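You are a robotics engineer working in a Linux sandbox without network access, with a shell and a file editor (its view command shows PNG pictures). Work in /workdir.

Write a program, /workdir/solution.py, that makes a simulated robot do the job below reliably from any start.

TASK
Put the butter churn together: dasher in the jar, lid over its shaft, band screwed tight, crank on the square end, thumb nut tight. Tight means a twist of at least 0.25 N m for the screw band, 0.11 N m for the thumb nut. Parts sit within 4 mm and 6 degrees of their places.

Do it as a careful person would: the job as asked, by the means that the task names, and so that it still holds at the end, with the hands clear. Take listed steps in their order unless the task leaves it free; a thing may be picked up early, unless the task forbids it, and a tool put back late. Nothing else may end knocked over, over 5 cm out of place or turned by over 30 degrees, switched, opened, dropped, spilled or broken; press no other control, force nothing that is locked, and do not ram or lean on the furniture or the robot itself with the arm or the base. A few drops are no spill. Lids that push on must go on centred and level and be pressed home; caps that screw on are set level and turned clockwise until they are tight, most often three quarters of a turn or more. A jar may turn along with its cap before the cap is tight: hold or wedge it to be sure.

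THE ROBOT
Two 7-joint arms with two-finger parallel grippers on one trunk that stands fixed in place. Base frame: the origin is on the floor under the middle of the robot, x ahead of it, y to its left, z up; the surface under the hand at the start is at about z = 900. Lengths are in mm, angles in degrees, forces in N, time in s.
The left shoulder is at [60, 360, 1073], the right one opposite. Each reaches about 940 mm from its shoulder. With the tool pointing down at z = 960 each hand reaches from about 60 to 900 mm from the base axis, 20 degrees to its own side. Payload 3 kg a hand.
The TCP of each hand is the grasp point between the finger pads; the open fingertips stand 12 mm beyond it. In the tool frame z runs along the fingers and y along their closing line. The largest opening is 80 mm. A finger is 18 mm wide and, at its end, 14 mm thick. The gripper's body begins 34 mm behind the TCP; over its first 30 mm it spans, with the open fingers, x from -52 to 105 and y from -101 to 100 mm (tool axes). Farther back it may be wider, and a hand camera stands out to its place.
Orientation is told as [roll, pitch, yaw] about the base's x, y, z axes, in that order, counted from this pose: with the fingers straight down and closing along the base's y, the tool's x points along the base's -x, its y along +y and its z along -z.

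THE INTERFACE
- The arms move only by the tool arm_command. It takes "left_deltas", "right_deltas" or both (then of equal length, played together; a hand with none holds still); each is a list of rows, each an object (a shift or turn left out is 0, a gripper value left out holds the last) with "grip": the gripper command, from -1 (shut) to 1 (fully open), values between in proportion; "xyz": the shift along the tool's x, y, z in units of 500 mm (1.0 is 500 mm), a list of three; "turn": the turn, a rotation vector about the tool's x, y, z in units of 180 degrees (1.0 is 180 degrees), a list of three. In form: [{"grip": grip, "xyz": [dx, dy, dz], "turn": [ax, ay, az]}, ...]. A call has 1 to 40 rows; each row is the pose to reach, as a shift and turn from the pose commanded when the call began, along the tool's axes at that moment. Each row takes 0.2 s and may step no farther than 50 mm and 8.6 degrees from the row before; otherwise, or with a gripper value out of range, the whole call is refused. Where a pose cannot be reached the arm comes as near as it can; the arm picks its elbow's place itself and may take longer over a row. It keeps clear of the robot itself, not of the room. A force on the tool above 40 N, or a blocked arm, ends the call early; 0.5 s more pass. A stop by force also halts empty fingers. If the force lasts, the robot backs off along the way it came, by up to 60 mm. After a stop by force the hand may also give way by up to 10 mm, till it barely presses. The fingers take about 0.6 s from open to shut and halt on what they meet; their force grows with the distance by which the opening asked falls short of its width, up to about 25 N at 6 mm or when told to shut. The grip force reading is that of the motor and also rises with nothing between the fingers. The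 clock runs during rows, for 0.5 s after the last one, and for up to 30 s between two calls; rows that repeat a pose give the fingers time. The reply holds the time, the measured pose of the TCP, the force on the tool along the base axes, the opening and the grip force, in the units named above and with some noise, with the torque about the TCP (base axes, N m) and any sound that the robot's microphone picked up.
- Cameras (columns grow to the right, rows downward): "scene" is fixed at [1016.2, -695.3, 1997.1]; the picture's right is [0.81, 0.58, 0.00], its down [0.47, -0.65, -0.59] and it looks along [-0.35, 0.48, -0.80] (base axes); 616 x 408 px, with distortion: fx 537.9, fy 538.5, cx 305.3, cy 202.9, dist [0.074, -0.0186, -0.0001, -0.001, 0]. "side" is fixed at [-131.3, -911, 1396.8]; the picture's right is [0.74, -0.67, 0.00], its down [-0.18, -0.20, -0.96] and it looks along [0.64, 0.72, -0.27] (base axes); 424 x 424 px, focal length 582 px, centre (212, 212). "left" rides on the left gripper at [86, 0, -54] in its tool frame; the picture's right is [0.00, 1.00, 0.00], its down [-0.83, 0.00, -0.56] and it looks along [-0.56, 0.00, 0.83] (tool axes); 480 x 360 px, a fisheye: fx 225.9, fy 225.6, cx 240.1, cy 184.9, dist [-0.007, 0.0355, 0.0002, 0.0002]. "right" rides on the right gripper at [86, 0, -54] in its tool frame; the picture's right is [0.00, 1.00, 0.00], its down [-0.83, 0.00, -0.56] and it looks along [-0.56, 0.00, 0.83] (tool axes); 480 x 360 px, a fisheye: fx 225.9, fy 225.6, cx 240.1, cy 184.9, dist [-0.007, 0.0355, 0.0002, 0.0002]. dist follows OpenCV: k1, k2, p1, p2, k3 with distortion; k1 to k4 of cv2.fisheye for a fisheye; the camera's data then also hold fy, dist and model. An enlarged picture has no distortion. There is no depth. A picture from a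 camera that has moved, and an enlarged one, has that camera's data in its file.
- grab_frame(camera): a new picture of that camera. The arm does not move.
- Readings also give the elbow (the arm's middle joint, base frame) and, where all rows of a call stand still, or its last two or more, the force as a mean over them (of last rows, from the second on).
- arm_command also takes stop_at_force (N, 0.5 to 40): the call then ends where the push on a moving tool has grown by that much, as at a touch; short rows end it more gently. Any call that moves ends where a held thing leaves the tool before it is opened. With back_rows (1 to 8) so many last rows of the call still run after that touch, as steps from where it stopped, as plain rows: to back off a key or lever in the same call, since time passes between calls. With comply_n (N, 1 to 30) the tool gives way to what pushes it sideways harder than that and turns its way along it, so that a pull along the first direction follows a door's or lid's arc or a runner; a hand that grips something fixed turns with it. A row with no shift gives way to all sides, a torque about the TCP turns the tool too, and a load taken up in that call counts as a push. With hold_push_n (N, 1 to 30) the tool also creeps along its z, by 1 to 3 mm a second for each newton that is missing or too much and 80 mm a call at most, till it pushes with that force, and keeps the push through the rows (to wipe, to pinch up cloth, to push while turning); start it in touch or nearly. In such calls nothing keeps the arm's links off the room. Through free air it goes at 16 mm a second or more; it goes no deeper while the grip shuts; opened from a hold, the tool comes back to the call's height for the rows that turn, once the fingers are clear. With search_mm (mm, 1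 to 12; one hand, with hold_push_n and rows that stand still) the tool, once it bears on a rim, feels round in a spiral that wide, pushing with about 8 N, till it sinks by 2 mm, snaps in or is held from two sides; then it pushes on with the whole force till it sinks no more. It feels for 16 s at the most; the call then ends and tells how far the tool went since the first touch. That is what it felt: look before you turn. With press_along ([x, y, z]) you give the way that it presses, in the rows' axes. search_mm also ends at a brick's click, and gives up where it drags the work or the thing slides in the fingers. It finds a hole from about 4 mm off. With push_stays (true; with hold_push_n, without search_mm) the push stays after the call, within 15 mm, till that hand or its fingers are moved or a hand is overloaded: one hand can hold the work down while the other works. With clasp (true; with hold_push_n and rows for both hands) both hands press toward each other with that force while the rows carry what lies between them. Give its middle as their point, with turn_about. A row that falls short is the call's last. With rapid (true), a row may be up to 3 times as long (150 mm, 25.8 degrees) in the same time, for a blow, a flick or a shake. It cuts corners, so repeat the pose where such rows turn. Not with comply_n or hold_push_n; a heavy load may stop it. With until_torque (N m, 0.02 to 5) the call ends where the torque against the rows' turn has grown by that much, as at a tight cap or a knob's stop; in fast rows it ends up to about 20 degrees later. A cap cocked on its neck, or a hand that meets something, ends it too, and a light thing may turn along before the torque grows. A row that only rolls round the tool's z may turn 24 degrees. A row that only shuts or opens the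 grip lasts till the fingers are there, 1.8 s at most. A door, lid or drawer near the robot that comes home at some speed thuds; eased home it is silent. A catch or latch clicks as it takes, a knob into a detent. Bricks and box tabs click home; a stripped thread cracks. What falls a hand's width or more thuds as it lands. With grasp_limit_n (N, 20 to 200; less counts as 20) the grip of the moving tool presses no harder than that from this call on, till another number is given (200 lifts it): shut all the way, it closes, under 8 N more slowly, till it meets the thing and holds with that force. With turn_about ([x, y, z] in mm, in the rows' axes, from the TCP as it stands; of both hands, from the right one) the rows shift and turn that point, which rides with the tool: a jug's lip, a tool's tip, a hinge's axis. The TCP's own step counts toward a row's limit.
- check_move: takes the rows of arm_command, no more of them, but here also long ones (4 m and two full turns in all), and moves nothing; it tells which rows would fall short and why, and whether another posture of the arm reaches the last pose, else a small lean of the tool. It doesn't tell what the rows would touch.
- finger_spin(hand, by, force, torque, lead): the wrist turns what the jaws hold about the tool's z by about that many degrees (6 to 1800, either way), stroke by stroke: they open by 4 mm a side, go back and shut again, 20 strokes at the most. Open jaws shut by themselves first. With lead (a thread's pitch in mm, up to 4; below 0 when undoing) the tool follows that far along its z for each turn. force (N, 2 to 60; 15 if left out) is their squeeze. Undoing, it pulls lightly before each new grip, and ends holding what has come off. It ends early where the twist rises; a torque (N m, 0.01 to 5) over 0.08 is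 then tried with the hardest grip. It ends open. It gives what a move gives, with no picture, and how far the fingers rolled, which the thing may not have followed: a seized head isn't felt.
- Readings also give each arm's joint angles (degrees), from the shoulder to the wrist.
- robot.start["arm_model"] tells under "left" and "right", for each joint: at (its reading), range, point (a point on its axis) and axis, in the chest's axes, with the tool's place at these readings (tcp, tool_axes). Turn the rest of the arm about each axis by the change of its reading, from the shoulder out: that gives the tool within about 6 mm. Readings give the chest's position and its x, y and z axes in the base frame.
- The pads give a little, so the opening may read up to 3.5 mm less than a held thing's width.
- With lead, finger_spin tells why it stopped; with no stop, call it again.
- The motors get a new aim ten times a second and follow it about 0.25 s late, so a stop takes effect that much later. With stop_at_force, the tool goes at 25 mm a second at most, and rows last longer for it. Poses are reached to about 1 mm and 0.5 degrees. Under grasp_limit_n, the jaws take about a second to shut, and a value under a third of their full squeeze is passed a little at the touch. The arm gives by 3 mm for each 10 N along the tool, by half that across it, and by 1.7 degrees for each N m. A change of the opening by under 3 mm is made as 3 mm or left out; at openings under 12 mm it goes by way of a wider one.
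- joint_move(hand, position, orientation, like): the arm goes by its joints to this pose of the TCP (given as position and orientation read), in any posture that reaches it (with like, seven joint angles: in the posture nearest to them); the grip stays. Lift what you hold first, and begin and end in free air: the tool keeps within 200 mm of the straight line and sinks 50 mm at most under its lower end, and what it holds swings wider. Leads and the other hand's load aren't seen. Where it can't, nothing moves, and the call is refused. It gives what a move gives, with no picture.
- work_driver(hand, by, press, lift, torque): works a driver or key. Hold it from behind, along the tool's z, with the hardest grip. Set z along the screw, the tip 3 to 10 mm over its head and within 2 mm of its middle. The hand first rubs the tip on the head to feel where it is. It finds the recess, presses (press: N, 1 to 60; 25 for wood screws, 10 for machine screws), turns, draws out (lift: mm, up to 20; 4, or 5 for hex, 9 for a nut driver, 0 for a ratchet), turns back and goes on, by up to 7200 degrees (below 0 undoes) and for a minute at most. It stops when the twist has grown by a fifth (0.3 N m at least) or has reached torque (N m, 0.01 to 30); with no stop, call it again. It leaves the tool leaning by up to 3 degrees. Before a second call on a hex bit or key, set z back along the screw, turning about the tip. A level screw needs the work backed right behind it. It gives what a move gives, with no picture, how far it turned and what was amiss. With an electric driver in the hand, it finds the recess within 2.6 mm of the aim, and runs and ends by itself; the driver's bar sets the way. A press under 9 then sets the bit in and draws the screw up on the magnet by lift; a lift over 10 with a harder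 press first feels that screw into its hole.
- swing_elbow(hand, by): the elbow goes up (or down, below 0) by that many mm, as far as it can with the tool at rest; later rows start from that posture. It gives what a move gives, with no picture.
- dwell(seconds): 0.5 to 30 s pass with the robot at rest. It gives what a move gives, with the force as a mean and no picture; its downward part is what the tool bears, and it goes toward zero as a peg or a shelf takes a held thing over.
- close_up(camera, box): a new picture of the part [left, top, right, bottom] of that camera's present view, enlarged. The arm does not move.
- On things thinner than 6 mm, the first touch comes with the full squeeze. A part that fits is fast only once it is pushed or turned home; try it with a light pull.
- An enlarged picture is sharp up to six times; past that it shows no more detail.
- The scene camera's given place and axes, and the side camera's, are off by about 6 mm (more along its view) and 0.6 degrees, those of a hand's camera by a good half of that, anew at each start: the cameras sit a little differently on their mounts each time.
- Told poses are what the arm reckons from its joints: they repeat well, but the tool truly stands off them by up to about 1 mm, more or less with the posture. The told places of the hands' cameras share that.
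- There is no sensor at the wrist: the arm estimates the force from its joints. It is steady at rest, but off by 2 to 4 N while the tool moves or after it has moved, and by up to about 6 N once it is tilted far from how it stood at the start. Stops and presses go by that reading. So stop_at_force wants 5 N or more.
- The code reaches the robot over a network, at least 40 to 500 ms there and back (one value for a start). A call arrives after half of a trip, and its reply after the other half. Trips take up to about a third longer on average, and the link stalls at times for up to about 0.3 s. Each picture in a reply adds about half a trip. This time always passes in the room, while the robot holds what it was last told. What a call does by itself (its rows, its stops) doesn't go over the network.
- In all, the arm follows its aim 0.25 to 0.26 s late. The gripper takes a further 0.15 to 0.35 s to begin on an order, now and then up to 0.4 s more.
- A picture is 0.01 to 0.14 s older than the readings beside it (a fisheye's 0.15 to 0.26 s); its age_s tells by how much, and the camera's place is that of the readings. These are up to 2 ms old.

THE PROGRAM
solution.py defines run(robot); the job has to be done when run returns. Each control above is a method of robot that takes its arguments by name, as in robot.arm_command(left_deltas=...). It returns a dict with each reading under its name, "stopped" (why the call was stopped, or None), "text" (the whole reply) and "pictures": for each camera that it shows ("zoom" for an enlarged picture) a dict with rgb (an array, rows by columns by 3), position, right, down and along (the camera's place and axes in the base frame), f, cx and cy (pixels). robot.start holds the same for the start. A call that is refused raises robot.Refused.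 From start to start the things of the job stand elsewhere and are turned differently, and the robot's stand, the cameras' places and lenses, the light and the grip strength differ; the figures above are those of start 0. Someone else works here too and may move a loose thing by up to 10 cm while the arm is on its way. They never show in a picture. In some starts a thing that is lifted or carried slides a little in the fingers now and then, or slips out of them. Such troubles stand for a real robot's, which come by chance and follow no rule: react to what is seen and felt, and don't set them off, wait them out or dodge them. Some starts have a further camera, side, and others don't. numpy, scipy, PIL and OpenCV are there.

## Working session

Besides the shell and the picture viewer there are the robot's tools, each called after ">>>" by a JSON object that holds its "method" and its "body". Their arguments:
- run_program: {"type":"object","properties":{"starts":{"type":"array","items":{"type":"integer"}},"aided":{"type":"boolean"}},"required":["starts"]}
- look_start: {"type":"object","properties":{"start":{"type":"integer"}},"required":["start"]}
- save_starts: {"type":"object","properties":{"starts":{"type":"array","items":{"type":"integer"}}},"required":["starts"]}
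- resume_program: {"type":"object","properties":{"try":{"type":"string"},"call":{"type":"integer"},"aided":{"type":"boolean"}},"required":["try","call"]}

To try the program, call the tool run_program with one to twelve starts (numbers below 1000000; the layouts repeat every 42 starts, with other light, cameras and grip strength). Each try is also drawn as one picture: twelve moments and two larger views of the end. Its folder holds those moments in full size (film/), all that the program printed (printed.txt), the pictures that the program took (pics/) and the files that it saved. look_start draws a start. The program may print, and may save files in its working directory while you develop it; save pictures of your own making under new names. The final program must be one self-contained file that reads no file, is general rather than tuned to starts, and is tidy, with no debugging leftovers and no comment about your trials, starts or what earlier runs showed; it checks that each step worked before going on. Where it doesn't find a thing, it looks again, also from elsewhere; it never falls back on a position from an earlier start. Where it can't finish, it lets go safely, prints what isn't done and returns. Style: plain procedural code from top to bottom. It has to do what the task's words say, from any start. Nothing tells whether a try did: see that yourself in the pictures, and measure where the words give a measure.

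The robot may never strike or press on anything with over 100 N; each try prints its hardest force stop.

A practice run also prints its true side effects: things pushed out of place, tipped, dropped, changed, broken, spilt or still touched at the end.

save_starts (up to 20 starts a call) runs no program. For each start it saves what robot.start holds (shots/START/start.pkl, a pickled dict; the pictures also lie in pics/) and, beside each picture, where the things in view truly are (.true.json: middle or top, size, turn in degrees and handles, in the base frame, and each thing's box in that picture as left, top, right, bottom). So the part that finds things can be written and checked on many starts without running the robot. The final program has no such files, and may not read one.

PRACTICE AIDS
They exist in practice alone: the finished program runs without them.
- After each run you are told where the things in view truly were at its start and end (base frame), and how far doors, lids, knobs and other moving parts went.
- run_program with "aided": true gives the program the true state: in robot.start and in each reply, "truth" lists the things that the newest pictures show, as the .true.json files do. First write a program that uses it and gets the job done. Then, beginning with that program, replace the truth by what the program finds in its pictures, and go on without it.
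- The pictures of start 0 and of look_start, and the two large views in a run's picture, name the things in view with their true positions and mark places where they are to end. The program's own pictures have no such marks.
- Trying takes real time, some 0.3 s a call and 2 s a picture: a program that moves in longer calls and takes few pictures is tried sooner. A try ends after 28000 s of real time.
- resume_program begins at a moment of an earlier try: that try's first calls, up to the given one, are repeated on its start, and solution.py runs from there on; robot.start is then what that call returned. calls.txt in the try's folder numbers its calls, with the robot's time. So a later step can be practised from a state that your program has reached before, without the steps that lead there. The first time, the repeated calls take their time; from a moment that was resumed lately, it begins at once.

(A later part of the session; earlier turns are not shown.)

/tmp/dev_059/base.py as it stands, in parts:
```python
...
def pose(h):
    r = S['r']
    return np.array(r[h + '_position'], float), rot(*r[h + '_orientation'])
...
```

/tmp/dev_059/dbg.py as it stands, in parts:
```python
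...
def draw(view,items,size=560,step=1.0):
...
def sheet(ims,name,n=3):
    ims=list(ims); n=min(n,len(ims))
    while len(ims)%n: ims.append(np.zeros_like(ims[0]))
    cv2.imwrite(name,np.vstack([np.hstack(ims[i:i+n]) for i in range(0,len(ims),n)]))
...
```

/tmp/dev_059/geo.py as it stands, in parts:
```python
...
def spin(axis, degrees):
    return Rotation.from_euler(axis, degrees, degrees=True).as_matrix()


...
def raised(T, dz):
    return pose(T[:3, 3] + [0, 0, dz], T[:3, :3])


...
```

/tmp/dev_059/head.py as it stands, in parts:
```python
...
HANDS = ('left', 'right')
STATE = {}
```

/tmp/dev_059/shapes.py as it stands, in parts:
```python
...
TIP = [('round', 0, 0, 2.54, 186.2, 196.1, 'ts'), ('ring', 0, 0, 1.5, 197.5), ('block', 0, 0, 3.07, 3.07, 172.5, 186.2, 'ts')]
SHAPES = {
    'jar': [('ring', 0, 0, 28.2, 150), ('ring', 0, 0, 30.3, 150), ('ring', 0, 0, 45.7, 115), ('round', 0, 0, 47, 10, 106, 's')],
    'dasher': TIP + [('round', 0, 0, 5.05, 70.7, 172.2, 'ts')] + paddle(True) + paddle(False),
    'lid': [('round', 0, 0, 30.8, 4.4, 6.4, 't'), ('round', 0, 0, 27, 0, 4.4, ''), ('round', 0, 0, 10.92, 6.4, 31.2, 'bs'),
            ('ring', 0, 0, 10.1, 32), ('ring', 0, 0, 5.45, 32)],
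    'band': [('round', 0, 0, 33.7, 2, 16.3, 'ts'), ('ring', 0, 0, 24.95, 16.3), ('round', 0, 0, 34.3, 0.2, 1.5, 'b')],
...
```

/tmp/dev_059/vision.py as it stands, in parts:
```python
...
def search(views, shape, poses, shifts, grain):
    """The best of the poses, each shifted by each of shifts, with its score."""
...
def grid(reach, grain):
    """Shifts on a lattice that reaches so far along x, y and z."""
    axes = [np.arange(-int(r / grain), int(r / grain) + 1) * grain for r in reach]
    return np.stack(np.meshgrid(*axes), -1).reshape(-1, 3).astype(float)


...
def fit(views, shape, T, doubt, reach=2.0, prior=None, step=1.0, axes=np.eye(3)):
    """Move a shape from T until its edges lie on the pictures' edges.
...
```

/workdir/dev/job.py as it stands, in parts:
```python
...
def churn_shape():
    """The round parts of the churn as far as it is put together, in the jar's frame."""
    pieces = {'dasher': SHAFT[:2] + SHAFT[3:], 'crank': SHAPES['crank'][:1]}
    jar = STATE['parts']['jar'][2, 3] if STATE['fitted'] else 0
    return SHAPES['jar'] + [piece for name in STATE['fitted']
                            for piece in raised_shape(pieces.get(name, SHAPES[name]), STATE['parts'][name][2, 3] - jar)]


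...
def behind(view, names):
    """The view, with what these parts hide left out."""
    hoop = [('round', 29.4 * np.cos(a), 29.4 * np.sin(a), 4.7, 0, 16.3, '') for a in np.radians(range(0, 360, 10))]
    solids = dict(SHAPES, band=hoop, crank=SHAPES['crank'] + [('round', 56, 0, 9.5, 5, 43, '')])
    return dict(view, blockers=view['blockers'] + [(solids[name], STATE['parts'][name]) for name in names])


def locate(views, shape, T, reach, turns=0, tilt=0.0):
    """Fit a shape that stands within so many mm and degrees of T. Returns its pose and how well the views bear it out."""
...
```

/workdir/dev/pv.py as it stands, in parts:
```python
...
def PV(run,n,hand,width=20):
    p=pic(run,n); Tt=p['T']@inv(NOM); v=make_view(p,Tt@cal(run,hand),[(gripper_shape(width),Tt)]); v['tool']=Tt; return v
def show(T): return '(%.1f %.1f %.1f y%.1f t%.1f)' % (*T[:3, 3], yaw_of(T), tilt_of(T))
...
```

```bash
cd /workdir/dev; sed -n 1,215p plan.py
```

```text
# ---------------------------------------------------------------- planning

PARKED = {'left': np.array([380.0, 500, 1230, -45, 0, 0]), 'right': np.array([380.0, -500, 1230, 45, 0, 0])}
EASY_POSTURE = [-24.0, -40.0, 0.0, 130.0, 0.0, 90.0, -69.0]
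LEANS = (0, -15, -30, -42, -50, 15, 30, 45)
CRUISE = 265.0
SHORT_STROKE = {'band': 12, 'nut': 45}

# Where a part is gripped: the middle of the pads in the part's frame, and the part's width there.
GRIPS = {'dasher': [(0, 0, 165, 10)], 'lid': [(0, 0, 27, 21.8)], 'band': [(0, 0, 11, 67.4)],
         'crank': [(0, 0, 9, 20), (56, 0, 29, 17)], 'nut': [(0, 0, 9, 20.5)]}
FALLEN_GRIPS = {'dasher': (0, 0, 140, 10), 'lid': (0, 0, 5.4, 60.5), 'band': (0, 0, 8, 67.4),
                'crank': (56, 0, 27, 17), 'nut': (0, 0, 8.5, 20.5)}

# Where a part goes: the part that guides it, and over that one's foot the heights at which it enters and is seated.
SEATS = {'dasher': ('jar', 150, 6.7), 'lid': ('dasher', 197.5, 137.9), 'band': ('lid', 59.6, -2.8),
         'crank': ('dasher', 197.5, 172.6), 'nut': ('dasher', 197.5, 192.5)}


def opening_for(width):
    return min(80.0, width + 22)


def obstacles(without=(), extra=np.zeros((0, 3))):
    """A search tree of all that stands on the counter, but for the parts named."""
    parts = [apply(P, surface(SHAPES[name], 6)) for name, P in STATE['parts'].items() if name not in without]
    return cKDTree(np.vstack([STATE['clutter'], extra] + parts))


def placed(stances, points):
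    T = pose_of(stances)
    return points @ T[..., :3, :3].swapaxes(-1, -2) + T[..., None, :3, 3]


def room(tree, points, enough=30.0):
    """For each row of points, the least distance from an obstacle."""
    low = points[..., 2] < tree.maxes[2] + enough
    distance = np.full(low.shape, float(enough))
    distance[low] = tree.query(points[low], distance_upper_bound=enough)[0]
    return distance.min(tuple(range(1, low.ndim)), initial=enough)


def arm_room(tree, hand, q):
    """For each route of joint angles, how far the forearm, its bulge at the wrist and the wrist stay from the obstacles."""
    R, p, joints, axes = links(hand, q.reshape(-1, 7))
    forearm = joints[:, 3:4] + np.linspace(0.3, 1, 8)[:, None] * (joints[:, 4:5] - joints[:, 3:4])
    bulge = forearm[:, 4:] + (75 if hand == 'right' else -75) * axes[:, 5:6]
    points = np.concatenate([forearm, bulge, (p - 250 * R[:, :, 2])[:, None]], 1)
    return room(tree, points.reshape(len(q), -1, 3), 90) - 60


def between(a, b, count):
    """Evenly spaced steps from each row of a to that of b, without a itself."""
    return a[:, None] + np.linspace(0, 1, count + 1)[1:, None] * (b - a)[:, None]


def strain(clearance, ease):
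    """What speaks against a way of moving: little room, or little ease in the joints."""
    cost = 300 / np.clip(clearance, 1, 30) + 100 / np.clip(ease, 1, 25) - 14
    return np.where((clearance < 2) | (ease < 2), np.inf, cost)


def tried(stances):
    """What speaks against stances like those with which a step has failed."""
    return sum(40 * (abs(stances - other)[:, :5] < [25, 25, 25, 15, 10]).all(1) for other in STATE['failed'])


def brink(name, points):
    """What speaks against holding or standing a part near the counter's edge."""
    return 0.2 * np.maximum(60 + size_of(name) / 2 - inland(points), 0)


def cheapest(cost, count):
    order = np.argsort(cost, kind='stable')[:count]
    return order[np.isfinite(cost[order])]


def grip_pose(centre, yaw, lean, ground):
    """The tool pose with the middle of the pads at centre, or as much higher as keeps the fingertips off the ground."""
    a = np.radians(abs(lean))
    z = max(centre[2], ground + 2.5 + 9 * (np.cos(a) + np.sin(a)) - 1.2 * np.sin(2 * a))
    return pose_of([centre[0], centre[1], z, yaw, lean, 0]) @ pose([0, 0, -3])


def wrist_from_shoulder(hand, stances):
    return placed(stances, np.array([[0, 0, -207.0]]))[:, 0] - shoulder(hand)


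def lifted(hand, stances, z, reach=775):
    """The stances raised to at least z, and drawn toward the shoulder as far as it takes to keep the arm bent."""
    stances = np.c_[stances[:, :2], np.maximum(stances[:, 2], z), stances[:, 3:]]
    wrist = wrist_from_shoulder(hand, stances)
    excess = np.linalg.norm(wrist[:, :2], axis=1) - np.sqrt(np.maximum(reach ** 2 - wrist[:, 2] ** 2, 0))
    stances[:, :2] -= unit(wrist[:, :2]) * np.maximum(excess, 0)[:, None]
    return stances


def from_park(hand, corners):
    """The joint angles at the corners of routes that begin at the parking place, and the ease of each route."""
    routes = np.stack([np.tile(PARKED[hand], (len(corners[0]), 1))] + corners, 1)
    q, ease = follow(hand, STATE['postures'][hand], routes)
    return q, ease[:, -1]


def holds_on(name, grip):
    """The tool poses in which the fingers could close on a part at this grip without the hand touching the counter."""
    P, body = STATE['parts'][name], hand_points()
    if 20 < tilt_of(P) < 160:
        yaws = np.degrees(np.arctan2(P[1, 2], P[0, 2])) + np.array([0, 180])
    elif name == 'crank' and grip[0] == 0:
        yaws = yaw_of(P) + np.array([-10, 0, 10, 170, 180, 190])
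    else:
        yaws = range(0, 360, 10)
    holds = [grip_pose(apply(P, grip[:3]), yaw, lean, STATE['floor']) for yaw in yaws for lean in LEANS]
    return np.array([T for T in holds if apply(T, body)[:, 2].min() > STATE['floor'] + 5])


def ways_to_take(name, grip, hand):
    """The easiest few ways at each lean in which this hand can take a part.

    Each has its cost, the stances at which the approach begins and ends, and the joint angles on the way out.
    """
    centre, own = apply(STATE['parts'][name], grip[:3]), apply(STATE['parts'][name], surface(SHAPES[name], 6))
    tree, points = obstacles([name], own[np.linalg.norm(own - centre, axis=1) > 45]), hand_points(opening_for(grip[3]))
    hold = stance_of(hand, holds_on(name, grip))
    hold = hold[np.linalg.norm(wrist_from_shoulder(hand, hold), axis=1) < 812]
    hold = hold[room(tree, placed(hold, points)) > 2] if len(hold) else hold
    if not len(hold):
        return []
    slant = np.concatenate([np.where(hold[:, 4] > 1, a, -a) for a in (0, 35, 65)])
    hold = np.tile(hold, (3, 1))
    start = hold - 110 * np.c_[pose_of(np.c_[hold[:, :4], slant, 0 * slant])[:, :3, 2], np.zeros((len(hold), 3))]
    high = lifted(hand, start, STATE['floor'] + CRUISE)
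    q, ease = from_park(hand, [high, start, hold])
    clearance = arm_room(tree, hand, q) * (ease > 2)
    for share in (0.35, 1):
        eyes = placed(hold + share * (start - hold), STATE['cameras'][hand][None, :3, 3])[:, 0]
        clearance = np.minimum(clearance, 2 * room(tree, between(eyes, np.tile(centre, (len(eyes), 1)), 20)[:, :-3]) - 8)
    for k in np.flatnonzero(clearance > 2):
        path = np.concatenate([between(start[[k]], hold[[k]], 5), between(high[[k]], start[[k]], 5)], 1)
        clearance[k] = min(clearance[k], room(tree, placed(path, points))[0])
    flat_view = np.maximum(0.6 - unit(eyes - centre)[:, 2], 0)
    knob_in_view = (grip == GRIPS['crank'][0]) * (abs(wrapped(hold[:, 3] - yaw_of(STATE['parts'][name]))) > 90)
    cost = 0.03 * abs(slant) + 0.1 * abs(hold[:, 4]) + 50 * flat_view + 12 * knob_in_view + strain(clearance, ease) + tried(hold)
    full = cost + brink(name, start[:, :3])
    chosen = {k for lean in LEANS for rank in (cost, full) for k in cheapest(np.where(abs(hold[:, 4] - lean) < 1, rank, np.inf), 6)}
    return [{'hand': hand, 'grip': grip, 'cost': full[k], 'start': start[k], 'hold': hold[k], 'q': q[k, 1]} for k in sorted(chosen)]


def look_pose(T):
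    """The tool pose drawn back from T, so that the camera sees what lies under the held part."""
    return pose(T[:3, 3] - 45 * unit(T[:3, 0] * [1, 1, 0]) + [0, 0, 20], T[:3, :3])


def plan_carry(name, choices, leans, relay):
    """Of these pairs of a way to take a part and a goal, the easiest, or None.

    The goal is the part's seat or, for a relay, a place on the counter. The tool's lean there is in the range given.
    """
    plans, tree, beside = [], obstacles([name]), obstacles([name] if relay else [name, 'dasher'])
    entry = 30 if relay else SEATS[name][1] - SEATS[name][2]
    for hand in HANDS:
        options = [dict(way, goal=goal, seat=stance_of(hand, goal @ inv(STATE['parts'][name]) @ pose_of(way['hold'])))
                   for way, goal in choices if way['hand'] == hand]
        options = [option for option in options if leans[0] <= option['seat'][4] <= leans[1]]
        if not options:
            continue
        cost, start, hold, seat, q = (np.array([way[key] for way in options]) for key in ('cost', 'start', 'hold', 'seat', 'q'))
        over = seat + [0, 0, entry + 10, 0, 0, 0]
        look = stance_of(hand, np.array([T @ pose([0, 0, -70]) if relay else look_pose(T) for T in pose_of(over)]), seat[:, 3])
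        high = lifted(hand, start, np.maximum(look[:, 2], STATE['floor'] + CRUISE))
        near = lifted(hand, look, high[:, 2])
        q, ease = follow(hand, q, np.stack([start, high, near, look, over, seat], 1))
        cost = cost + 0.01 * abs(seat[:, 3] - hold[:, 3]) + 0.002 * np.linalg.norm(near[:, :2] - high[:, :2], axis=1)
        for k in cheapest(cost + strain(30, ease[:, -1]), 60):
            load = apply(inv(pose_of(hold[k])) @ STATE['parts'][name], surface(SHAPES[name]))
            legs = (hold, start, 4), (start, high, 4), (high, near, 12), (near, look, 2 + 4 * relay)
            trip = np.concatenate([between(a[[k]], b[[k]], count) for a, b, count in legs], 1)
            landing = np.concatenate([between(look[[k]], over[[k]], 2), between(over[[k]], seat[[k]], 4)], 1)
            clearance = min(room(tree, placed(trip, np.vstack([load, hand_points(options[k]['grip'][3])])))[0],
                            room(beside, placed(landing, hand_points()))[0], arm_room(tree, hand, q[[k]])[0])
            total = cost[k] + strain(clearance, ease[k, -1])
            plans.append(dict(options[k], cost=total, high=high[k], near=near[k], look=look[k], relay=relay))
            plans[-1]['dbg'] = clearance, ease[k, -1]  # dev
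    return min((plan for plan in plans if np.isfinite(plan['cost'])), key=lambda plan: plan['cost'], default=None)


def plan_fitting(name, ways):
    """A way to bring a part straight to its seat on the churn, or None."""
    guide, _, seat = SEATS[name]
    goals = [raised(STATE['parts'][guide], seat) @ pose(R=spin('z', a)) for a in range(0, 360, 90 if name == 'crank' else 20)]
    choices = [(way, goal) for way in ways if way['grip'] == GRIPS[name][0] for goal in goals]
    return plan_carry(name, choices, (-52, -40 if name == 'band' else 32), False)


def free_spots(name, hands):
    """Places on the counter with room for a part and a hand, which these hands reach well; best first."""
    spots = cell_points(0, 6)[inland(cell_points(0, 6)) > 60]
    clearance = room(obstacles([name]), spots[:, None] + np.arange(10, 200, 30)[:, None] * [0, 0, 1], 140)
    cost = np.where(clearance > 75, 140 - clearance, np.inf) + 0.1 * np.linalg.norm(spots - STATE['parts'][name][:3, 3], axis=1)
    cost += sum(np.maximum(np.linalg.norm(spots[:, :2] - shoulder(hand)[:2], axis=1) - 700, 0) for hand in hands)
    cost += brink(name, spots)
    chosen = []
    for k in cheapest(cost, len(cost)):
        if all(np.linalg.norm(spots[k] - other) > 70 for other in chosen):
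            chosen.append(spots[k])
    return chosen


def plan_relay(name, ways):
    """A way to set a part down upright at a place from where it can well be fitted, or None."""
    worker = min(HANDS, key=lambda hand: np.linalg.norm(STATE['parts']['jar'][:3, 3] - shoulder(hand)))
    where, plans = STATE['parts'][name], []
```

```bash
cd /workdir/dev; sed -n 215,407p plan.py; grep -n "def move_churn" -A12 *.py | head -30
```

```text
    where, plans = STATE['parts'][name], []
    for spot in free_spots(name, {worker, min(ways, key=lambda way: way['cost'])['hand']})[:4]:
        turns = (0, 60, 120, 180, 240, 300) if name == 'crank' else range(0, 360, 30)
        choices = [(way, pose(spot, spin('z', bearing(worker, spot) + a))) for way in ways for a in turns]
        plan = plan_carry(name, choices, (-52, 32), True)
        if plan:
            STATE['parts'][name] = plan['goal']
            onward = plan_fitting(name, ways_to_take(name, GRIPS[name][0], worker))
            STATE['parts'][name] = where
            plans += [dict(plan, cost=plan['cost'] + onward['cost'] + 10)] if onward else []
            if onward and onward['cost'] < 25:
                break
    return min(plans, key=lambda plan: plan['cost'], default=None)


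def most_upright(name, way):
    """Of the poses in which a part taken this way can be set down over the origin, the one that stands best."""
    G, body, fingers = inv(pose_of(way['hold'])) @ STATE['parts'][name], hand_points(), hand_points(opening_for(way['grip'][3]))
    goals = []
    for lean in range(-60, 61, 2):
        goal = laid(name, (pose_of([0, 0, 0, way['hold'][3], lean, 0]) @ G)[:3, :3], (0, 0))
        goal = raised(goal, max(STATE['floor'] + 1 - apply(goal @ inv(G), fingers)[:, 2].min(), 0))
        if apply(goal, surface(SHAPES[name], 3))[:, 2].min() < STATE['floor'] + 6 < apply(goal @ inv(G), body)[:, 2].min():
            goals.append(goal)
    return min(goals, key=lambda T: abs(tilt_of(T) - STATE.get('want', 0)), default=None)  # dev
    return min(goals, key=tilt_of, default=None)


def plan_righting(name):
    """A way to set a fallen part down again as nearly upright as one turn of the hand gets it, or None."""
    ways = [(way, most_upright(name, way)) for hand in HANDS for way in ways_to_take(name, FALLEN_GRIPS[name], hand)]
    ways = [(dict(way, cost=way['cost'] + 2 * tilt_of(goal)), goal) for way, goal in ways if goal is not None]
    ways = [(dict(way, cost=way['cost'] - 2 * tilt_of(goal) + 2 * abs(tilt_of(goal) - STATE.get('want', 0))), goal) for way, goal in ways]  # dev
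    choices = [(way, pose(spot * [1, 1, 0], spin('z', a)) @ goal)
               for spot in free_spots(name, HANDS)[:4] for way, goal in ways for a in range(0, 360, 45)]
    return plan_carry(name, choices, (-61, 61), True)


def plan_errand(name):
    """The easiest way to get a part nearer to its seat: straight there, or by way of a better stand on the counter."""
    if STATE.get('want'): return plan_righting(name)  # dev
    if tilt_of(STATE['parts'][name]) > 20:
        return plan_righting(name)
    ways = [way for grip in GRIPS[name] for hand in HANDS for way in ways_to_take(name, grip, hand)]
    plans = [plan_fitting(name, ways)]
    if ways and not (plans[0] and plans[0]['cost'] < 35):
        plans.append(plan_relay(name, ways))
    return min(filter(None, plans), key=lambda plan: plan['cost'], default=None)


def plan_closely(name):
    """Plan an errand with the outermost layer of the clutter left out, as the map errs on the large side."""
    clutter = STATE['clutter']
    STATE['clutter'] = clutter[cKDTree(clutter).query_ball_point(clutter, 2.2 * CELL, return_length=True) == 7]
    plan = plan_errand(name)
    STATE['clutter'] = clutter
    return plan


def move_churn(name, T):
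    """Note a new pose of one of the churn's parts; the others keep to its axis."""
    for other in ['jar'] + STATE['fitted']:
        STATE['parts'][other] = pose(np.r_[T[:2, 3], STATE['parts'][other][2, 3]], STATE['parts'][other][:3, :3])
    STATE['parts'][name] = T


def take_cost(name):
    """The cost of the easiest way to take a part."""
    grips = [FALLEN_GRIPS[name]] if tilt_of(STATE['parts'][name]) > 20 else GRIPS[name]
    return min((way['cost'] for grip in grips for hand in HANDS for way in ways_to_take(name, grip, hand)), default=999)


def plan_shift(shift):
    """The easiest way to grip the churn at its neck and carry it by shift, just over the counter, or None."""
    height, width = (153, 67.4) if 'band' in STATE['fitted'] else (143, 61)
    jar, points, plans = STATE['parts']['jar'], hand_points(80), []
    tree, with_crank = obstacles(['jar'] + STATE['fitted']), obstacles(['jar', 'dasher', 'lid', 'band'])
    body = room(tree, apply(jar, surface(SHAPES['jar'])) + between(np.zeros((1, 3)), shift[None], 8)[:, 1:, None])
    holds = np.array([grip_pose(raised(jar, height)[:3, 3], yaw, lean, 0) for yaw in range(0, 360, 15) for lean in (-42, -50)])
    for hand in HANDS * bool(body[0] > 5):
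        hold = stance_of(hand, holds)
        end, up = hold + np.r_[shift, 0, 0, 0], [0, 0, 70, 0, 0, 0]
        high, away = (lifted(hand, stances + up, STATE['floor'] + CRUISE) for stances in (hold, end))
        q, ease = from_park(hand, [high, hold + up, hold, end, end + up, away])
        path = np.concatenate([between(high, hold + up, 3), between(hold, end, 6), between(end, away, 3)], 1)
        clearance = np.min([room(tree, placed(path, points)), room(with_crank, placed(between(hold + up, hold, 7), points)),
                            arm_room(tree, hand, q), np.repeat(body, len(hold))], 0)
        cost = strain(clearance, ease) + 0.1 * np.linalg.norm(shift)
        plans += [{'hand': hand, 'cost': cost[k], 'shift': shift, 'width': width, 'hold': hold[k], 'high': high[k], 'away': away[k]}
                  for k in cheapest(cost, 1)]
    return min(plans, key=lambda plan: plan['cost'], default=None)


def plan_making_room(name, cost):
    """A way to stand the churn aside after which the errand with this part costs less than it now does, or None."""
    jar, plans = STATE['parts']['jar'], []
    for shift in [spin('z', a) @ [far, 0, 0] for far in (50, 100, 160) for a in range(0, 360, 30)]:
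        place = jar[:3, 3] + shift
        plan = inland(place[None])[0] > 60 and plan_shift(shift)
        if plan:
            move_churn('jar', pose(place, jar[:3, :3]))
            reach = sum(max(np.linalg.norm(place - shoulder(hand)) - 800, 0) for hand in HANDS)
            plans.append(dict(plan, cost=plan['cost'] + 0.3 * reach, take=take_cost(name)))
            move_churn('jar', jar)
    for plan in sorted(plans, key=lambda plan: plan['cost'] + plan['take'])[:4]:
        move_churn('jar', nudged(jar, np.r_[plan['shift'], 0, 0, 0]))
        errand = plan_errand(name)
        move_churn('jar', jar)
        if errand and errand['cost'] + plan['cost'] + 20 < cost:
            plan['dbg'] = errand['cost'], errand['relay']  # dev
            return plan
    return None


def stroke_pose(name, yaw, lean):
    """The tool pose in which the band or the nut is gripped on the churn."""
    foot = STATE['parts'][name][:3, 3]
    return grip_pose(foot + [0, 0, 16 if name == 'band' else 0], yaw, lean, foot[2] - 0.7)


def plan_arcs(name, hand, lean):
    """The arcs over which a hand can turn the band or the nut at this lean, each with its first yaw and its span.

    At the band, spans near a multiple of 90 degrees are left out: the dasher's square end would not show such a turn.
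    """
    yaws = np.round(middle_yaw(hand, STATE['parts'][name][:3, 3]), -1) + np.arange(-360, 201, 10)
    grips = np.array([np.r_[stroke_pose(name, yaw, lean)[:3, 3], yaw, lean, 0] for yaw in yaws])
    first = np.arange(16, len(yaws))
    steps = first[:, None] - np.arange(17)
    tree = obstacles(['jar'] + list(STATE['fitted']))
    clearance = np.minimum.accumulate(room(tree, placed(grips, hand_points(opening_for(GRIPS[name][0][3]))))[steps], 1)
    over = grips[first] + [0, 0, 70, 0, 0, 0]
    high = lifted(hand, over, STATE['floor'] + CRUISE)
    routes = np.concatenate([np.stack([np.tile(PARKED[hand], (len(first), 1)), high, over], 1), grips[steps]], 1)
    ease = follow(hand, STATE['postures'][hand], routes)[1][:, 2:]
    cost = strain(clearance, ease) + 3000 / (10 * np.arange(17) + 1)
    cost[:, [0, 1, 2, 3] + [7, 8, 9, 10, 11, 15, 16] * (name == 'band')] = np.inf
    return [{'hand': hand, 'lean': lean, 'yaw': yaws[k], 'span': 10 * row.argmin(), 'cost': row.min(), 'high': high[n]}
            for n, (k, row) in enumerate(zip(first, cost)) if np.isfinite(row.min())]


def hold_pose(name, azimuth, lean):
    """The tool pose in which the second hand, coming from this azimuth, steadies the work.

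    For the nut it grips the crank's knob. For the band the side of one finger lies on the dasher's tip.
    """
    yaw = azimuth + 180 * (lean > 0)
    if name == 'nut':
        return pose_of(np.r_[STATE['parts']['crank'][:3, 3] + spin('z', azimuth) @ [56, 0, 29], yaw, lean, 0]) @ pose([0, 0, -3])
    return pose_of(np.r_[STATE['parts']['dasher'][:3, 3] + [0, 0, 197.5], yaw, lean, 0]) @ pose([-9 * np.sign(lean), -7, -5])


def plan_holds(name, hand):
    """The ways in which a hand can steady the work from its own side."""
    leans = (75, 62) if name == 'nut' else (82, -82)
    choices = [(azimuth * (1 if hand == 'left' else -1), lean) for azimuth in range(30, 180, 10) for lean in leans]
    hold = stance_of(hand, np.array([hold_pose(name, *choice) for choice in choices]))
    start = stance_of(hand, pose_of(hold) @ pose([0, 0, -85]), hold[:, 3])
    high = lifted(hand, start, STATE['floor'] + CRUISE + 60)
    q, ease = from_park(hand, [high, start, hold])
    tree = obstacles(['jar'] + STATE['fitted'])
    path = np.concatenate([between(high, start, 4), between(start, hold, 3)], 1)
    cost = strain(np.minimum(room(tree, placed(path, hand_points(48))), arm_room(tree, hand, q)), ease)
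    cost += tried(hold)
    return [{'hand': hand, 'azimuth': azimuth, 'lean': lean, 'hold': hold[k], 'high': high[k],
             'cost': cost[k] + 0.05 * abs(abs(azimuth) - 110) + 3 * leans.index(lean)}
            for k, (azimuth, lean) in enumerate(choices) if np.isfinite(cost[k])]


def hands_apart(name, lean, hold_lean, yaws):
    """How near the turning hand comes to the steadying one at these yaws, counted from the latter's azimuth."""
    helper = cKDTree(apply(hold_pose(name, 0, hold_lean), hand_points(48 if name == 'nut' else 1)))
    points = hand_points(opening_for(GRIPS[name][0][3]))
    return min(helper.query(apply(stroke_pose(name, yaw, lean), points))[0].min() for yaw in yaws)


def plan_turning(name):
    """The easiest pair of an arc for turning the band or the nut and a hold for the other hand, or None.

    At the band the turning hand leans, so that the dasher's shaft passes its palm. While the other hand is there too,
    the two have to stand side by side: the strokes are then short, and begin at the hold's azimuth plus its lead.
    """
    leans, leads = ((-42, -50), range(180, 201, 5)) if name == 'band' else ((0, 10, 18, 26), range(3, 44, 5))
    pairs, apart = [], {}
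    for hand, helper in (HANDS, HANDS[::-1]):
        holds = [dict(hold, lead=lead) for hold in plan_holds(name, helper) for lead in leads]
        for arc in [arc for lean in leans for arc in plan_arcs(name, hand, lean)]:
            for hold in holds:
                key = (arc['lean'], hold['lean'], (hold['lead'], hold['lead'] - SHORT_STROKE[name]))
                if (arc['yaw'] - hold['azimuth'] - hold['lead']) % 360 <= arc['span'] - SHORT_STROKE[name]:
                    apart[key] = apart.get(key) or hands_apart(name, *key)
                    pairs.append((arc['cost'] + 0.25 * abs(arc['lean']) + hold['cost'] + 200 / apart[key], arc, hold))
    return min(pairs, key=lambda pair: pair[0])[1:] if pairs else None
plan.py:274:def move_churn(name, T):
plan.py-275-    """Note a new pose of one of the churn's parts; the others keep to its axis."""
plan.py-276-    for other in ['jar'] + STATE['fitted']:
plan.py-277-        STATE['parts'][other] = pose(np.r_[T[:2, 3], STATE['parts'][other][2, 3]], STATE['parts'][other][:3, :3])
plan.py-278-    STATE['parts'][name] = T
plan.py-279-
plan.py-280-
plan.py-281-def take_cost(name):
plan.py-282-    """The cost of the easiest way to take a part."""
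plan.py-283-    grips = [FALLEN_GRIPS[name]] if tilt_of(STATE['parts'][name]) > 20 else GRIPS[name]
plan.py-284-    return min((way['cost'] for grip in grips for hand in HANDS for way in ways_to_take(name, grip, hand)), default=999)
plan.py-285-
plan.py-286-
```

```bash
cd /workdir/runs; for s in 200 201 204 205 206 207 208 209 210 211; do echo "== $s: $(tail -1 059_start$s/calls.txt)"; cat 059_start$s/printed.txt; done; for s in 206 210 211; do echo == $s; ls 059_start$s/pics | grep png | sort -n | sed 's/.png//' | tr '\n' ' ' | sed 's/_zoom/z/g; s/_left/L/g; s/_right/R/g'; echo; done; ls 059_start210
```

```text
== 200: 437 846.2 s arm_command
The churn is put together; the band and the nut are tight.
== 201: 451 929.3 s arm_command
The churn is put together; the band and the nut are tight.
== 204: 448 917.3 s arm_command
The churn is put together; the band and the nut are tight.
== 205: 461 1058.9 s arm_command
The churn is put together; the band and the nut are tight.
== 206: 547 1097.8 s arm_command
Setback: the crank is not where it was.
Setback: the crank is not where it was.
The churn is put together; the band and the nut are tight.
== 207: 433 1000.2 s arm_command
The churn is put together; the band and the nut are tight.
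== 208: 450 1065.7 s arm_command
The churn is put together; the band and the nut are tight.
== 209: 467 1036.7 s arm_command
The churn is put together; the band and the nut are tight.
== 210: 479 995.8 s arm_command
Setback: row 1 steps farther than a row can; nothing moved.
The churn is put together; the band and the nut are tight.
== 211: 504 1015.7 s arm_command
Setback: the churn is not where it was.
The churn is put together; the band and the nut are tight.
== 206
000L 000R 000_scene 000_side 002z 003L 004z 005R 008L 009R 011L 012R 015L 016R 018L 020R 022L 023R 026L 027R 029L 030R 039z 042z 044z 051z 052z 053z 055z 058z 059z 060z 068z 070z 076z 078z 081z 087z 088z 090z 093z 094z 099z 101z 107z 109z 111z 126z 128z 130z 136z 137z 139z 141z 142z 145z 146z 150z 152z 158z 160z 162z 169z 176z 182z 189z 195z 202z 209z 215z 222z 228z 252z 258z 260z 262z 267z 268z 270z 272z 273z 278z 280z 285z 287z 289z 294z 295z 297z 299z 300z 305z 307z 311z 313z 315z 317z 324z 326z 332z 334z 341z 343z 350z 352z 358z 360z 367z 369z 375z 377z 384z 386z 392z 394z 400z 403z 409z 411z 417z 420z 426z 428z 434z 436z 443L 444R 446L 447R 449L 450R 452L 453R 455L 456R 458L 459R 461L 462R 464L 465R 475z 477z 479z 481z 487L 488R 490L 491R 493L 494R 496L 497R 499L 500R 502L 503R 505L 506R 508L 509R 519z 521z 523z 525z 531z 533z 540z 542z 548z 550z 594z 596z 
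== 210
000L 000R 000_scene 000_side 002z 003L 004z 005R 008L 009R 011L 012R 015L 016R 018L 019R 022L 023R 025L 026R 029L 030R 039z 042z 044z 050z 052z 053z 055z 058z 059z 060z 067z 069z 075z 077z 080z 086z 087z 089z 091z 092z 097z 099z 106z 108z 111z 116z 117z 120z 122z 123z 125z 126z 131z 133z 139z 141z 143z 150z 157z 164z 171z 178z 185z 212L 213R 215L 216R 218L 219R 222L 223R 225L 226R 228L 229R 231L 232R 234L 235R 246z 248z 250z 256z 263z 281z 287z 289z 291z 297z 298z 300z 302z 303z 307z 309z 314z 316z 318z 323z 324z 326z 328z 329z 333z 335z 340z 342z 344z 346z 352z 354z 361z 363z 369z 371z 378z 380z 386z 388z 395z 397z 403z 405z 412z 414z 420z 422z 429z 431z 437z 439z 445z 447z 454z 456z 462z 464z 471z 473z 479z 481z 525z 527z 
== 211
000L 000R 000_scene 000_side 002z 003L 004z 005R 008L 009R 011L 012R 014L 015R 018L 019R 022L 023R 025L 026R 028L 029R 039z 042z 044z 050z 052z 053z 055z 058z 059z 060z 067z 069z 076z 078z 081z 087z 088z 090z 092z 093z 098z 100z 108z 110z 113z 118z 119z 122z 124z 125z 127z 128z 133z 135z 141z 143z 145z 152z 159z 166z 173z 179z 186z 205z 212z 214z 216z 231z 233z 235z 240z 241z 243z 246z 247z 251z 253z 258z 260z 262z 267z 268z 270z 284L 285R 287L 288R 290L 291R 293L 294R 297L 298R 300L 301R 303L 304R 306L 307R 317z 319z 321z 325z 327z 330z 335z 336z 338z 340z 341z 345z 347z 352z 354z 356z 358z 364z 366z 373z 375z 381z 383z 390z 392z 398z 400z 407z 409z 415z 417z 424z 426z 432z 434z 440z 442z 449z 451z 457z 459z 466z 468z 474z 476z 482z 484z 491z 493z 549z 551z 
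calls.txt
film
film.png
pics
printed.txt
solution.py
```

```bash
cd /workdir; python3 - <<'E'
import cv2,numpy as np,glob
ims=[]
for s,n in [(206,426),(206,428),(206,434),(206,436),(206,479),(206,481),(206,525),(206,596),(211,267),(211,268),(211,270),(211,338),(210,171),(210,178),(210,185),(210,250)]:
    im=cv2.imread(f'/workdir/runs/059_start{s}/pics/{n:03d}_zoom.png'); im=cv2.resize(im,(380,380)); cv2.putText(im,f'{s}:{n}',(5,18),0,.6,(0,255,255),2); ims.append(im)
cv2.imwrite('/workdir/v/a.png',np.vstack([np.hstack(ims[i:i+4]) for i in (0,4,8,12)]))
E
sed -n 150,195p runs/059_start210/calls.txt | tr '\n' ';'
```

```text
150 318.1 s close_up;151 319.6 s arm_command;152 321.4 s arm_command;153 326.1 s arm_command;154 327.3 s arm_command;155 332.1 s arm_command;156 332.3 s close_up;157 336.7 s arm_command;158 340.6 s arm_command;159 341.6 s arm_command;160 342.9 s arm_command;161 344.0 s arm_command;162 346.6 s arm_command;163 347.5 s arm_command;164 349.2 s arm_command;165 351.6 s arm_command;166 353.4 s arm_command;167 354.9 s arm_command;168 355.8 s arm_command;169 357.7 s arm_command;170 360.2 s arm_command;171 361.4 s arm_command;172 362.9 s arm_command;173 368.2 s arm_command;174 369.9 s arm_command;175 371.4 s arm_command;176 377.2 s arm_command;177 379.8 s arm_command;178 381.3 s arm_command;179 384.7 s arm_command;180 384.9 s grab_frame;181 385.1 s grab_frame;182 387.3 s arm_command;183 387.4 s grab_frame;184 387.7 s grab_frame;185 389.9 s arm_command;186 390.0 s grab_frame;187 390.3 s grab_frame;188 392.4 s arm_command;189 392.6 s grab_frame;190 392.8 s grab_frame;191 396.8 s arm_command;192 396.9 s grab_frame;193 397.2 s grab_frame;194 400.2 s arm_command;195 400.3 s grab_frame;
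```

View /workdir/v/a.png

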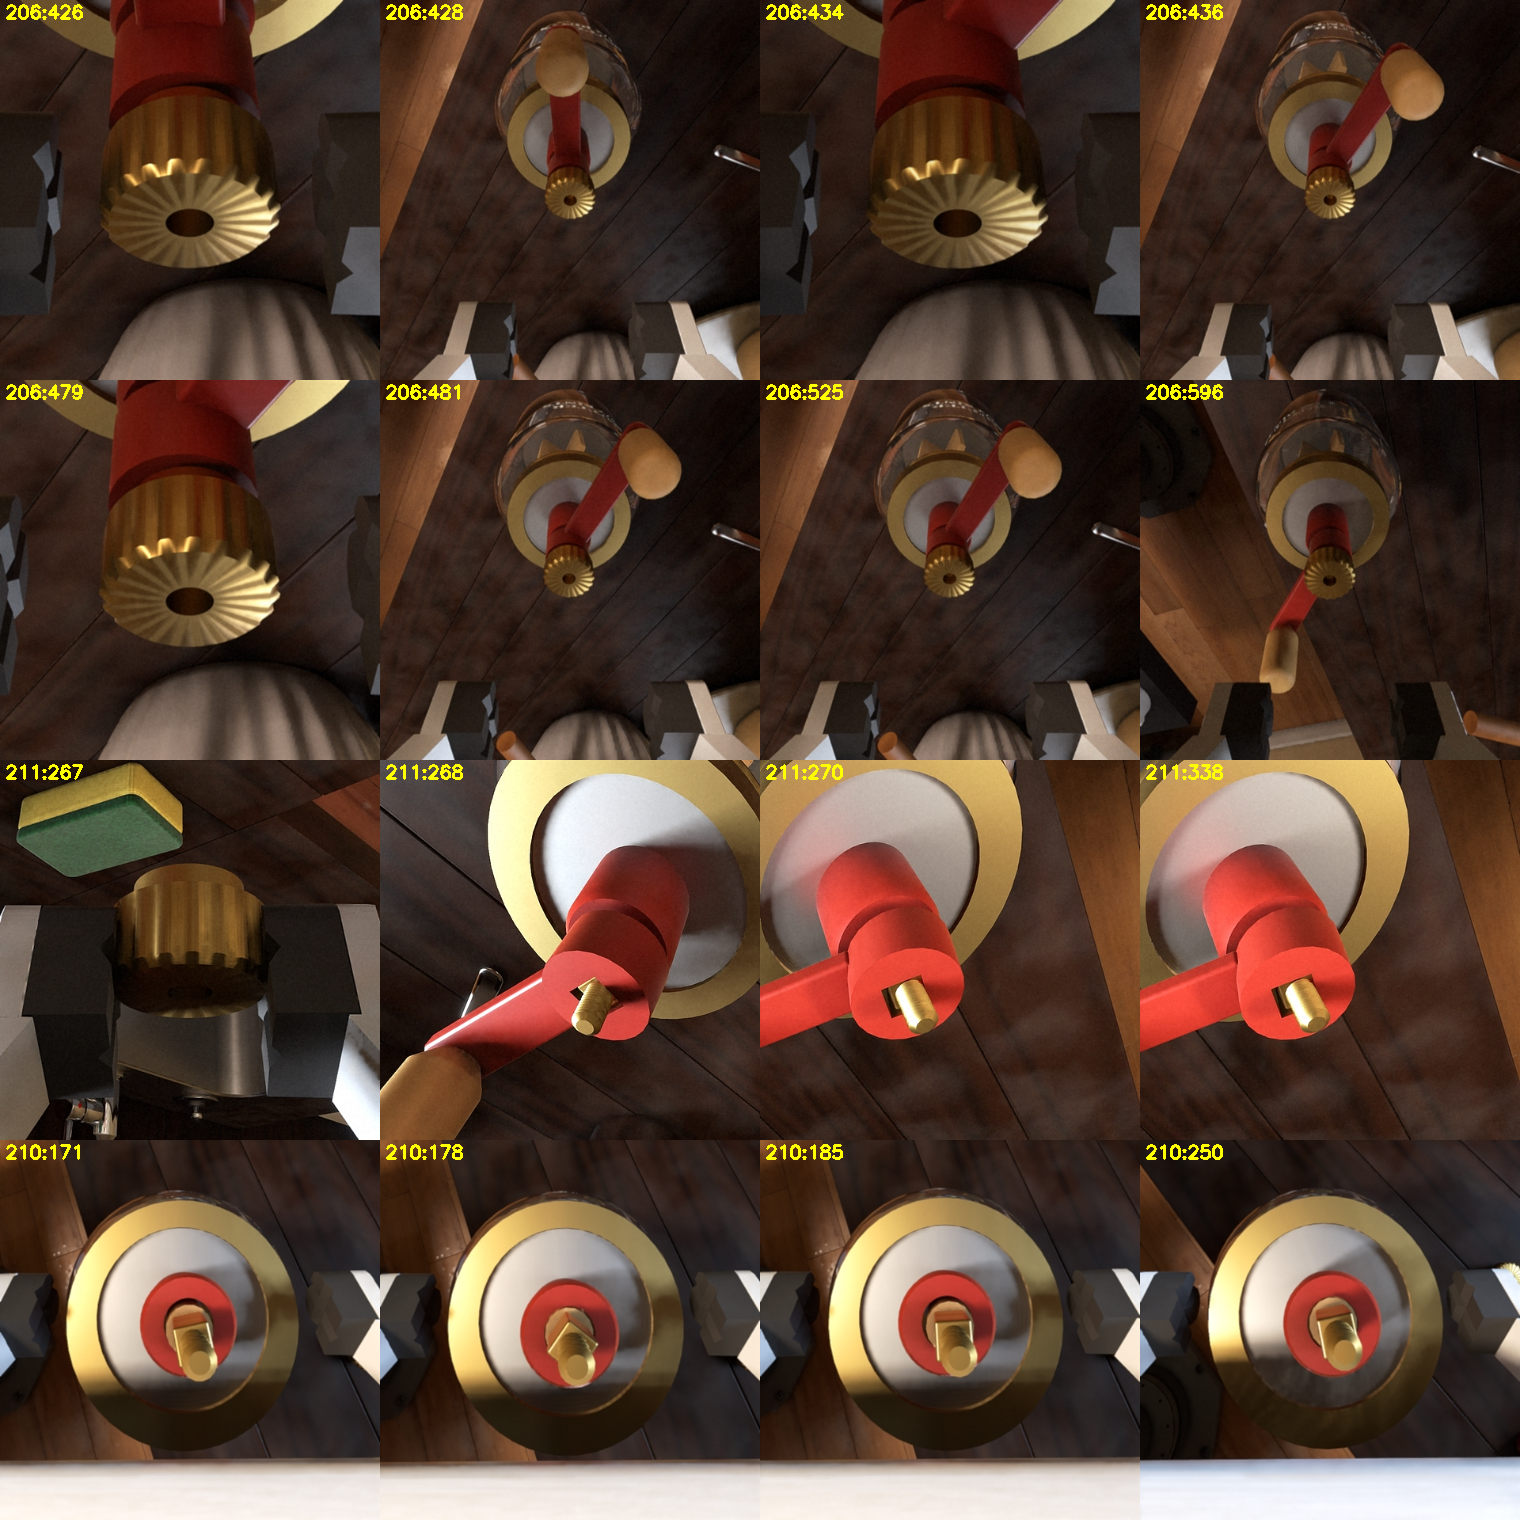

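```bash
cd /workdir/dev; cat > t64.py <<'E'
exec(open('pv.py').read())
def centre(v,z):
    h,w=v['rgb'].shape[:2]; d=v['T'][:3,:3]@np.r_[(np.array([w,h])/2-v['c'])/v['f'],1]; return v['T'][:3,3]+d*(z-v['T'][2,3])/d[2]
def free(vs,shape,c,z,turns=[0],R=(14,14,8),tilt=0):
    B=search(vs,shape,[pose([c[0],c[1],z],spin('z',a)) for a in turns],grid(R,1),1)[0]
    return fit(vs,shape,B,np.array([3,3,3,tilt,tilt,5*(len(turns)>1)]))
run='059_start211'; ims=[]
for hand in HANDS:
    vs=[PV(run,n,hand) for n in (268,270)]; c=centre(vs[0],1090)
    B,s=free(vs,SHAPES['band'],c,1038); print(hand,'band',show(B),s)
    L,s=free(vs,SHAPES['lid'],B[:3,3],1045,R=(3,3,5)); print(hand,'lid',show(L),s)
    C,s=free(vs,SHAPES['crank'],B[:3,3],1080,range(0,360,5),R=(3,3,4),tilt=3); print(hand,'crank',show(C),s)
    D,s=free(vs,TIP[:2],B[:3,3],908,R=(3,3,4)); print(hand,'tip',show(D),s)
    STATE.update(parts=dict(jar=pose([B[0,3],B[1,3],901]),dasher=D,lid=L,band=B,crank=C),fitted=['dasher','lid','band','crank'])
    for dz in (-3,-2,-1,0,1,2,3):
        T,s=locate(vs,churn_shape(),raised(STATE['parts']['jar'],dz),12); print('  ',dz,show(T),s)
    ims+=[draw(v,[(churn_shape(),STATE['parts']['jar'])],480) for v in vs]
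run='059_start206'
for hand in HANDS:
    vs=[PV(run,n,hand,33) for n in (434,436)]; c=centre(vs[0],1100)
    N,s=free(vs,SHAPES['nut'],c,1094); print(hand,'nut',show(N),s)
    B,s=free(vs[1:],SHAPES['band'],N[:3,3],1038,R=(3,3,1)); print(hand,'band',show(B),s)
    C,s=free(vs,SHAPES['crank'],N[:3,3],1080,range(0,360,5),R=(3,3,4),tilt=3); print(hand,'crank',show(C),s)
    STATE.update(parts=dict(nut=N))
    for dz in (-3,-2,-1,0,1,2,3):
        T,s=locate([behind(vs[1],['nut'])],SHAPES['crank'],pose([N[0,3],N[1,3],C[2,3]+dz],C[:3,:3]),1,180,3); print('  ',dz,show(T),s)
    ims+=[draw(vs[1],[(SHAPES['crank'],C)],480)]
sheet(ims,'/workdir/v/a.png',3)
E
python3 t64.py
```

```text
cal left 0.91994494 [ 2.46  0.12 -2.26]
left band (693.4 -35.3 1033.4 y0.0 t0.0) 0.6684368
left lid (693.2 -35.6 1047.8 y-0.0 t0.0) 0.36223534
left crank (692.4 -34.7 1076.4 y-8.5 t7.3) 0.7899465
left tip (693.1 -35.0 903.3 y0.0 t0.0) 0.8597712
   -3 (693.1 -33.8 899.1 y-0.0 t0.0) 0.30704725
   -2 (693.4 -35.2 900.9 y0.0 t0.0) 0.43020242
   -1 (693.4 -35.2 900.9 y0.0 t0.0) 0.43353474
   0 (693.4 -35.2 900.9 y0.0 t0.0) 0.43730888
   1 (693.4 -35.2 900.9 y0.0 t0.0) 0.43712375
   2 (693.4 -35.3 901.0 y0.0 t0.0) 0.4348907
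   3 (693.4 -35.2 901.0 y0.0 t0.0) 0.44681016
cal right 0.9054089 [0.17 0.6  2.69]
right band (691.3 -38.4 1037.6 y0.0 t0.0) 0.7149639
right lid (691.3 -38.6 1045.5 y-0.0 t0.0) 0.4287743
right crank (690.4 -37.7 1080.7 y-8.7 t7.2) 0.844007
right tip (691.1 -38.1 907.5 y0.0 t0.0) 0.8926461
   -3 (691.3 -38.4 901.0 y0.0 t0.0) 0.6430927
   -2 (691.3 -38.4 901.0 y0.0 t0.0) 0.6425418
   -1 (691.3 -38.4 901.0 y0.0 t0.0) 0.6436606
   0 (691.3 -38.4 901.1 y0.0 t0.0) 0.64361805
   1 (691.2 -38.4 901.1 y0.0 t0.0) 0.6469496
   2 (691.2 -38.4 901.1 y0.0 t0.0) 0.6502749
   3 (691.2 -38.4 901.1 y0.0 t0.0) 0.65128195
cal left 0.8639405 [-0.37  1.56  1.48]
left nut (649.4 46.7 1094.9 y0.0 t0.0) 0.8320102
left band (650.3 46.6 1037.7 y0.0 t0.0) 0.7887623
left crank (648.3 46.5 1080.5 y91.3 t2.3) 0.70645666
   -3 (648.9 46.7 1078.3 y91.7 t3.3) 0.83375597
   -2 (648.8 46.7 1078.9 y91.8 t3.1) 0.8603665
   -1 (648.6 46.7 1079.5 y91.7 t2.9) 0.88879734
   0 (648.3 46.5 1080.3 y91.4 t2.5) 0.8935588
   1 (648.1 46.5 1081.0 y91.1 t2.2) 0.8372799
   2 (647.8 46.4 1081.7 y90.9 t2.0) 0.8199325
   3 (647.6 46.3 1082.5 y90.8 t1.9) 0.8147648
cal right 0.8237064 [-3.06 -2.2   5.75]
right nut (651.4 50.7 1099.0 y-0.0 t0.0) 0.80850315
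right band (652.4 50.6 1041.9 y-0.0 t0.0) 0.78810966
right crank (650.6 50.5 1083.4 y90.9 t2.0) 0.67878664
   -3 (651.0 50.6 1081.7 y91.6 t3.3) 0.82067513
   -2 (651.0 50.7 1082.3 y91.7 t3.2) 0.8300579
   -1 (650.9 50.7 1082.9 y91.8 t3.0) 0.85532784
   0 (650.7 50.7 1083.5 y91.8 t2.8) 0.8735682
   1 (650.4 50.6 1084.3 y91.4 t2.4) 0.89308673
   2 (650.2 50.5 1085.0 y91.2 t2.1) 0.83618
   3 (649.9 50.4 1085.7 y90.9 t1.9) 0.81931543
```

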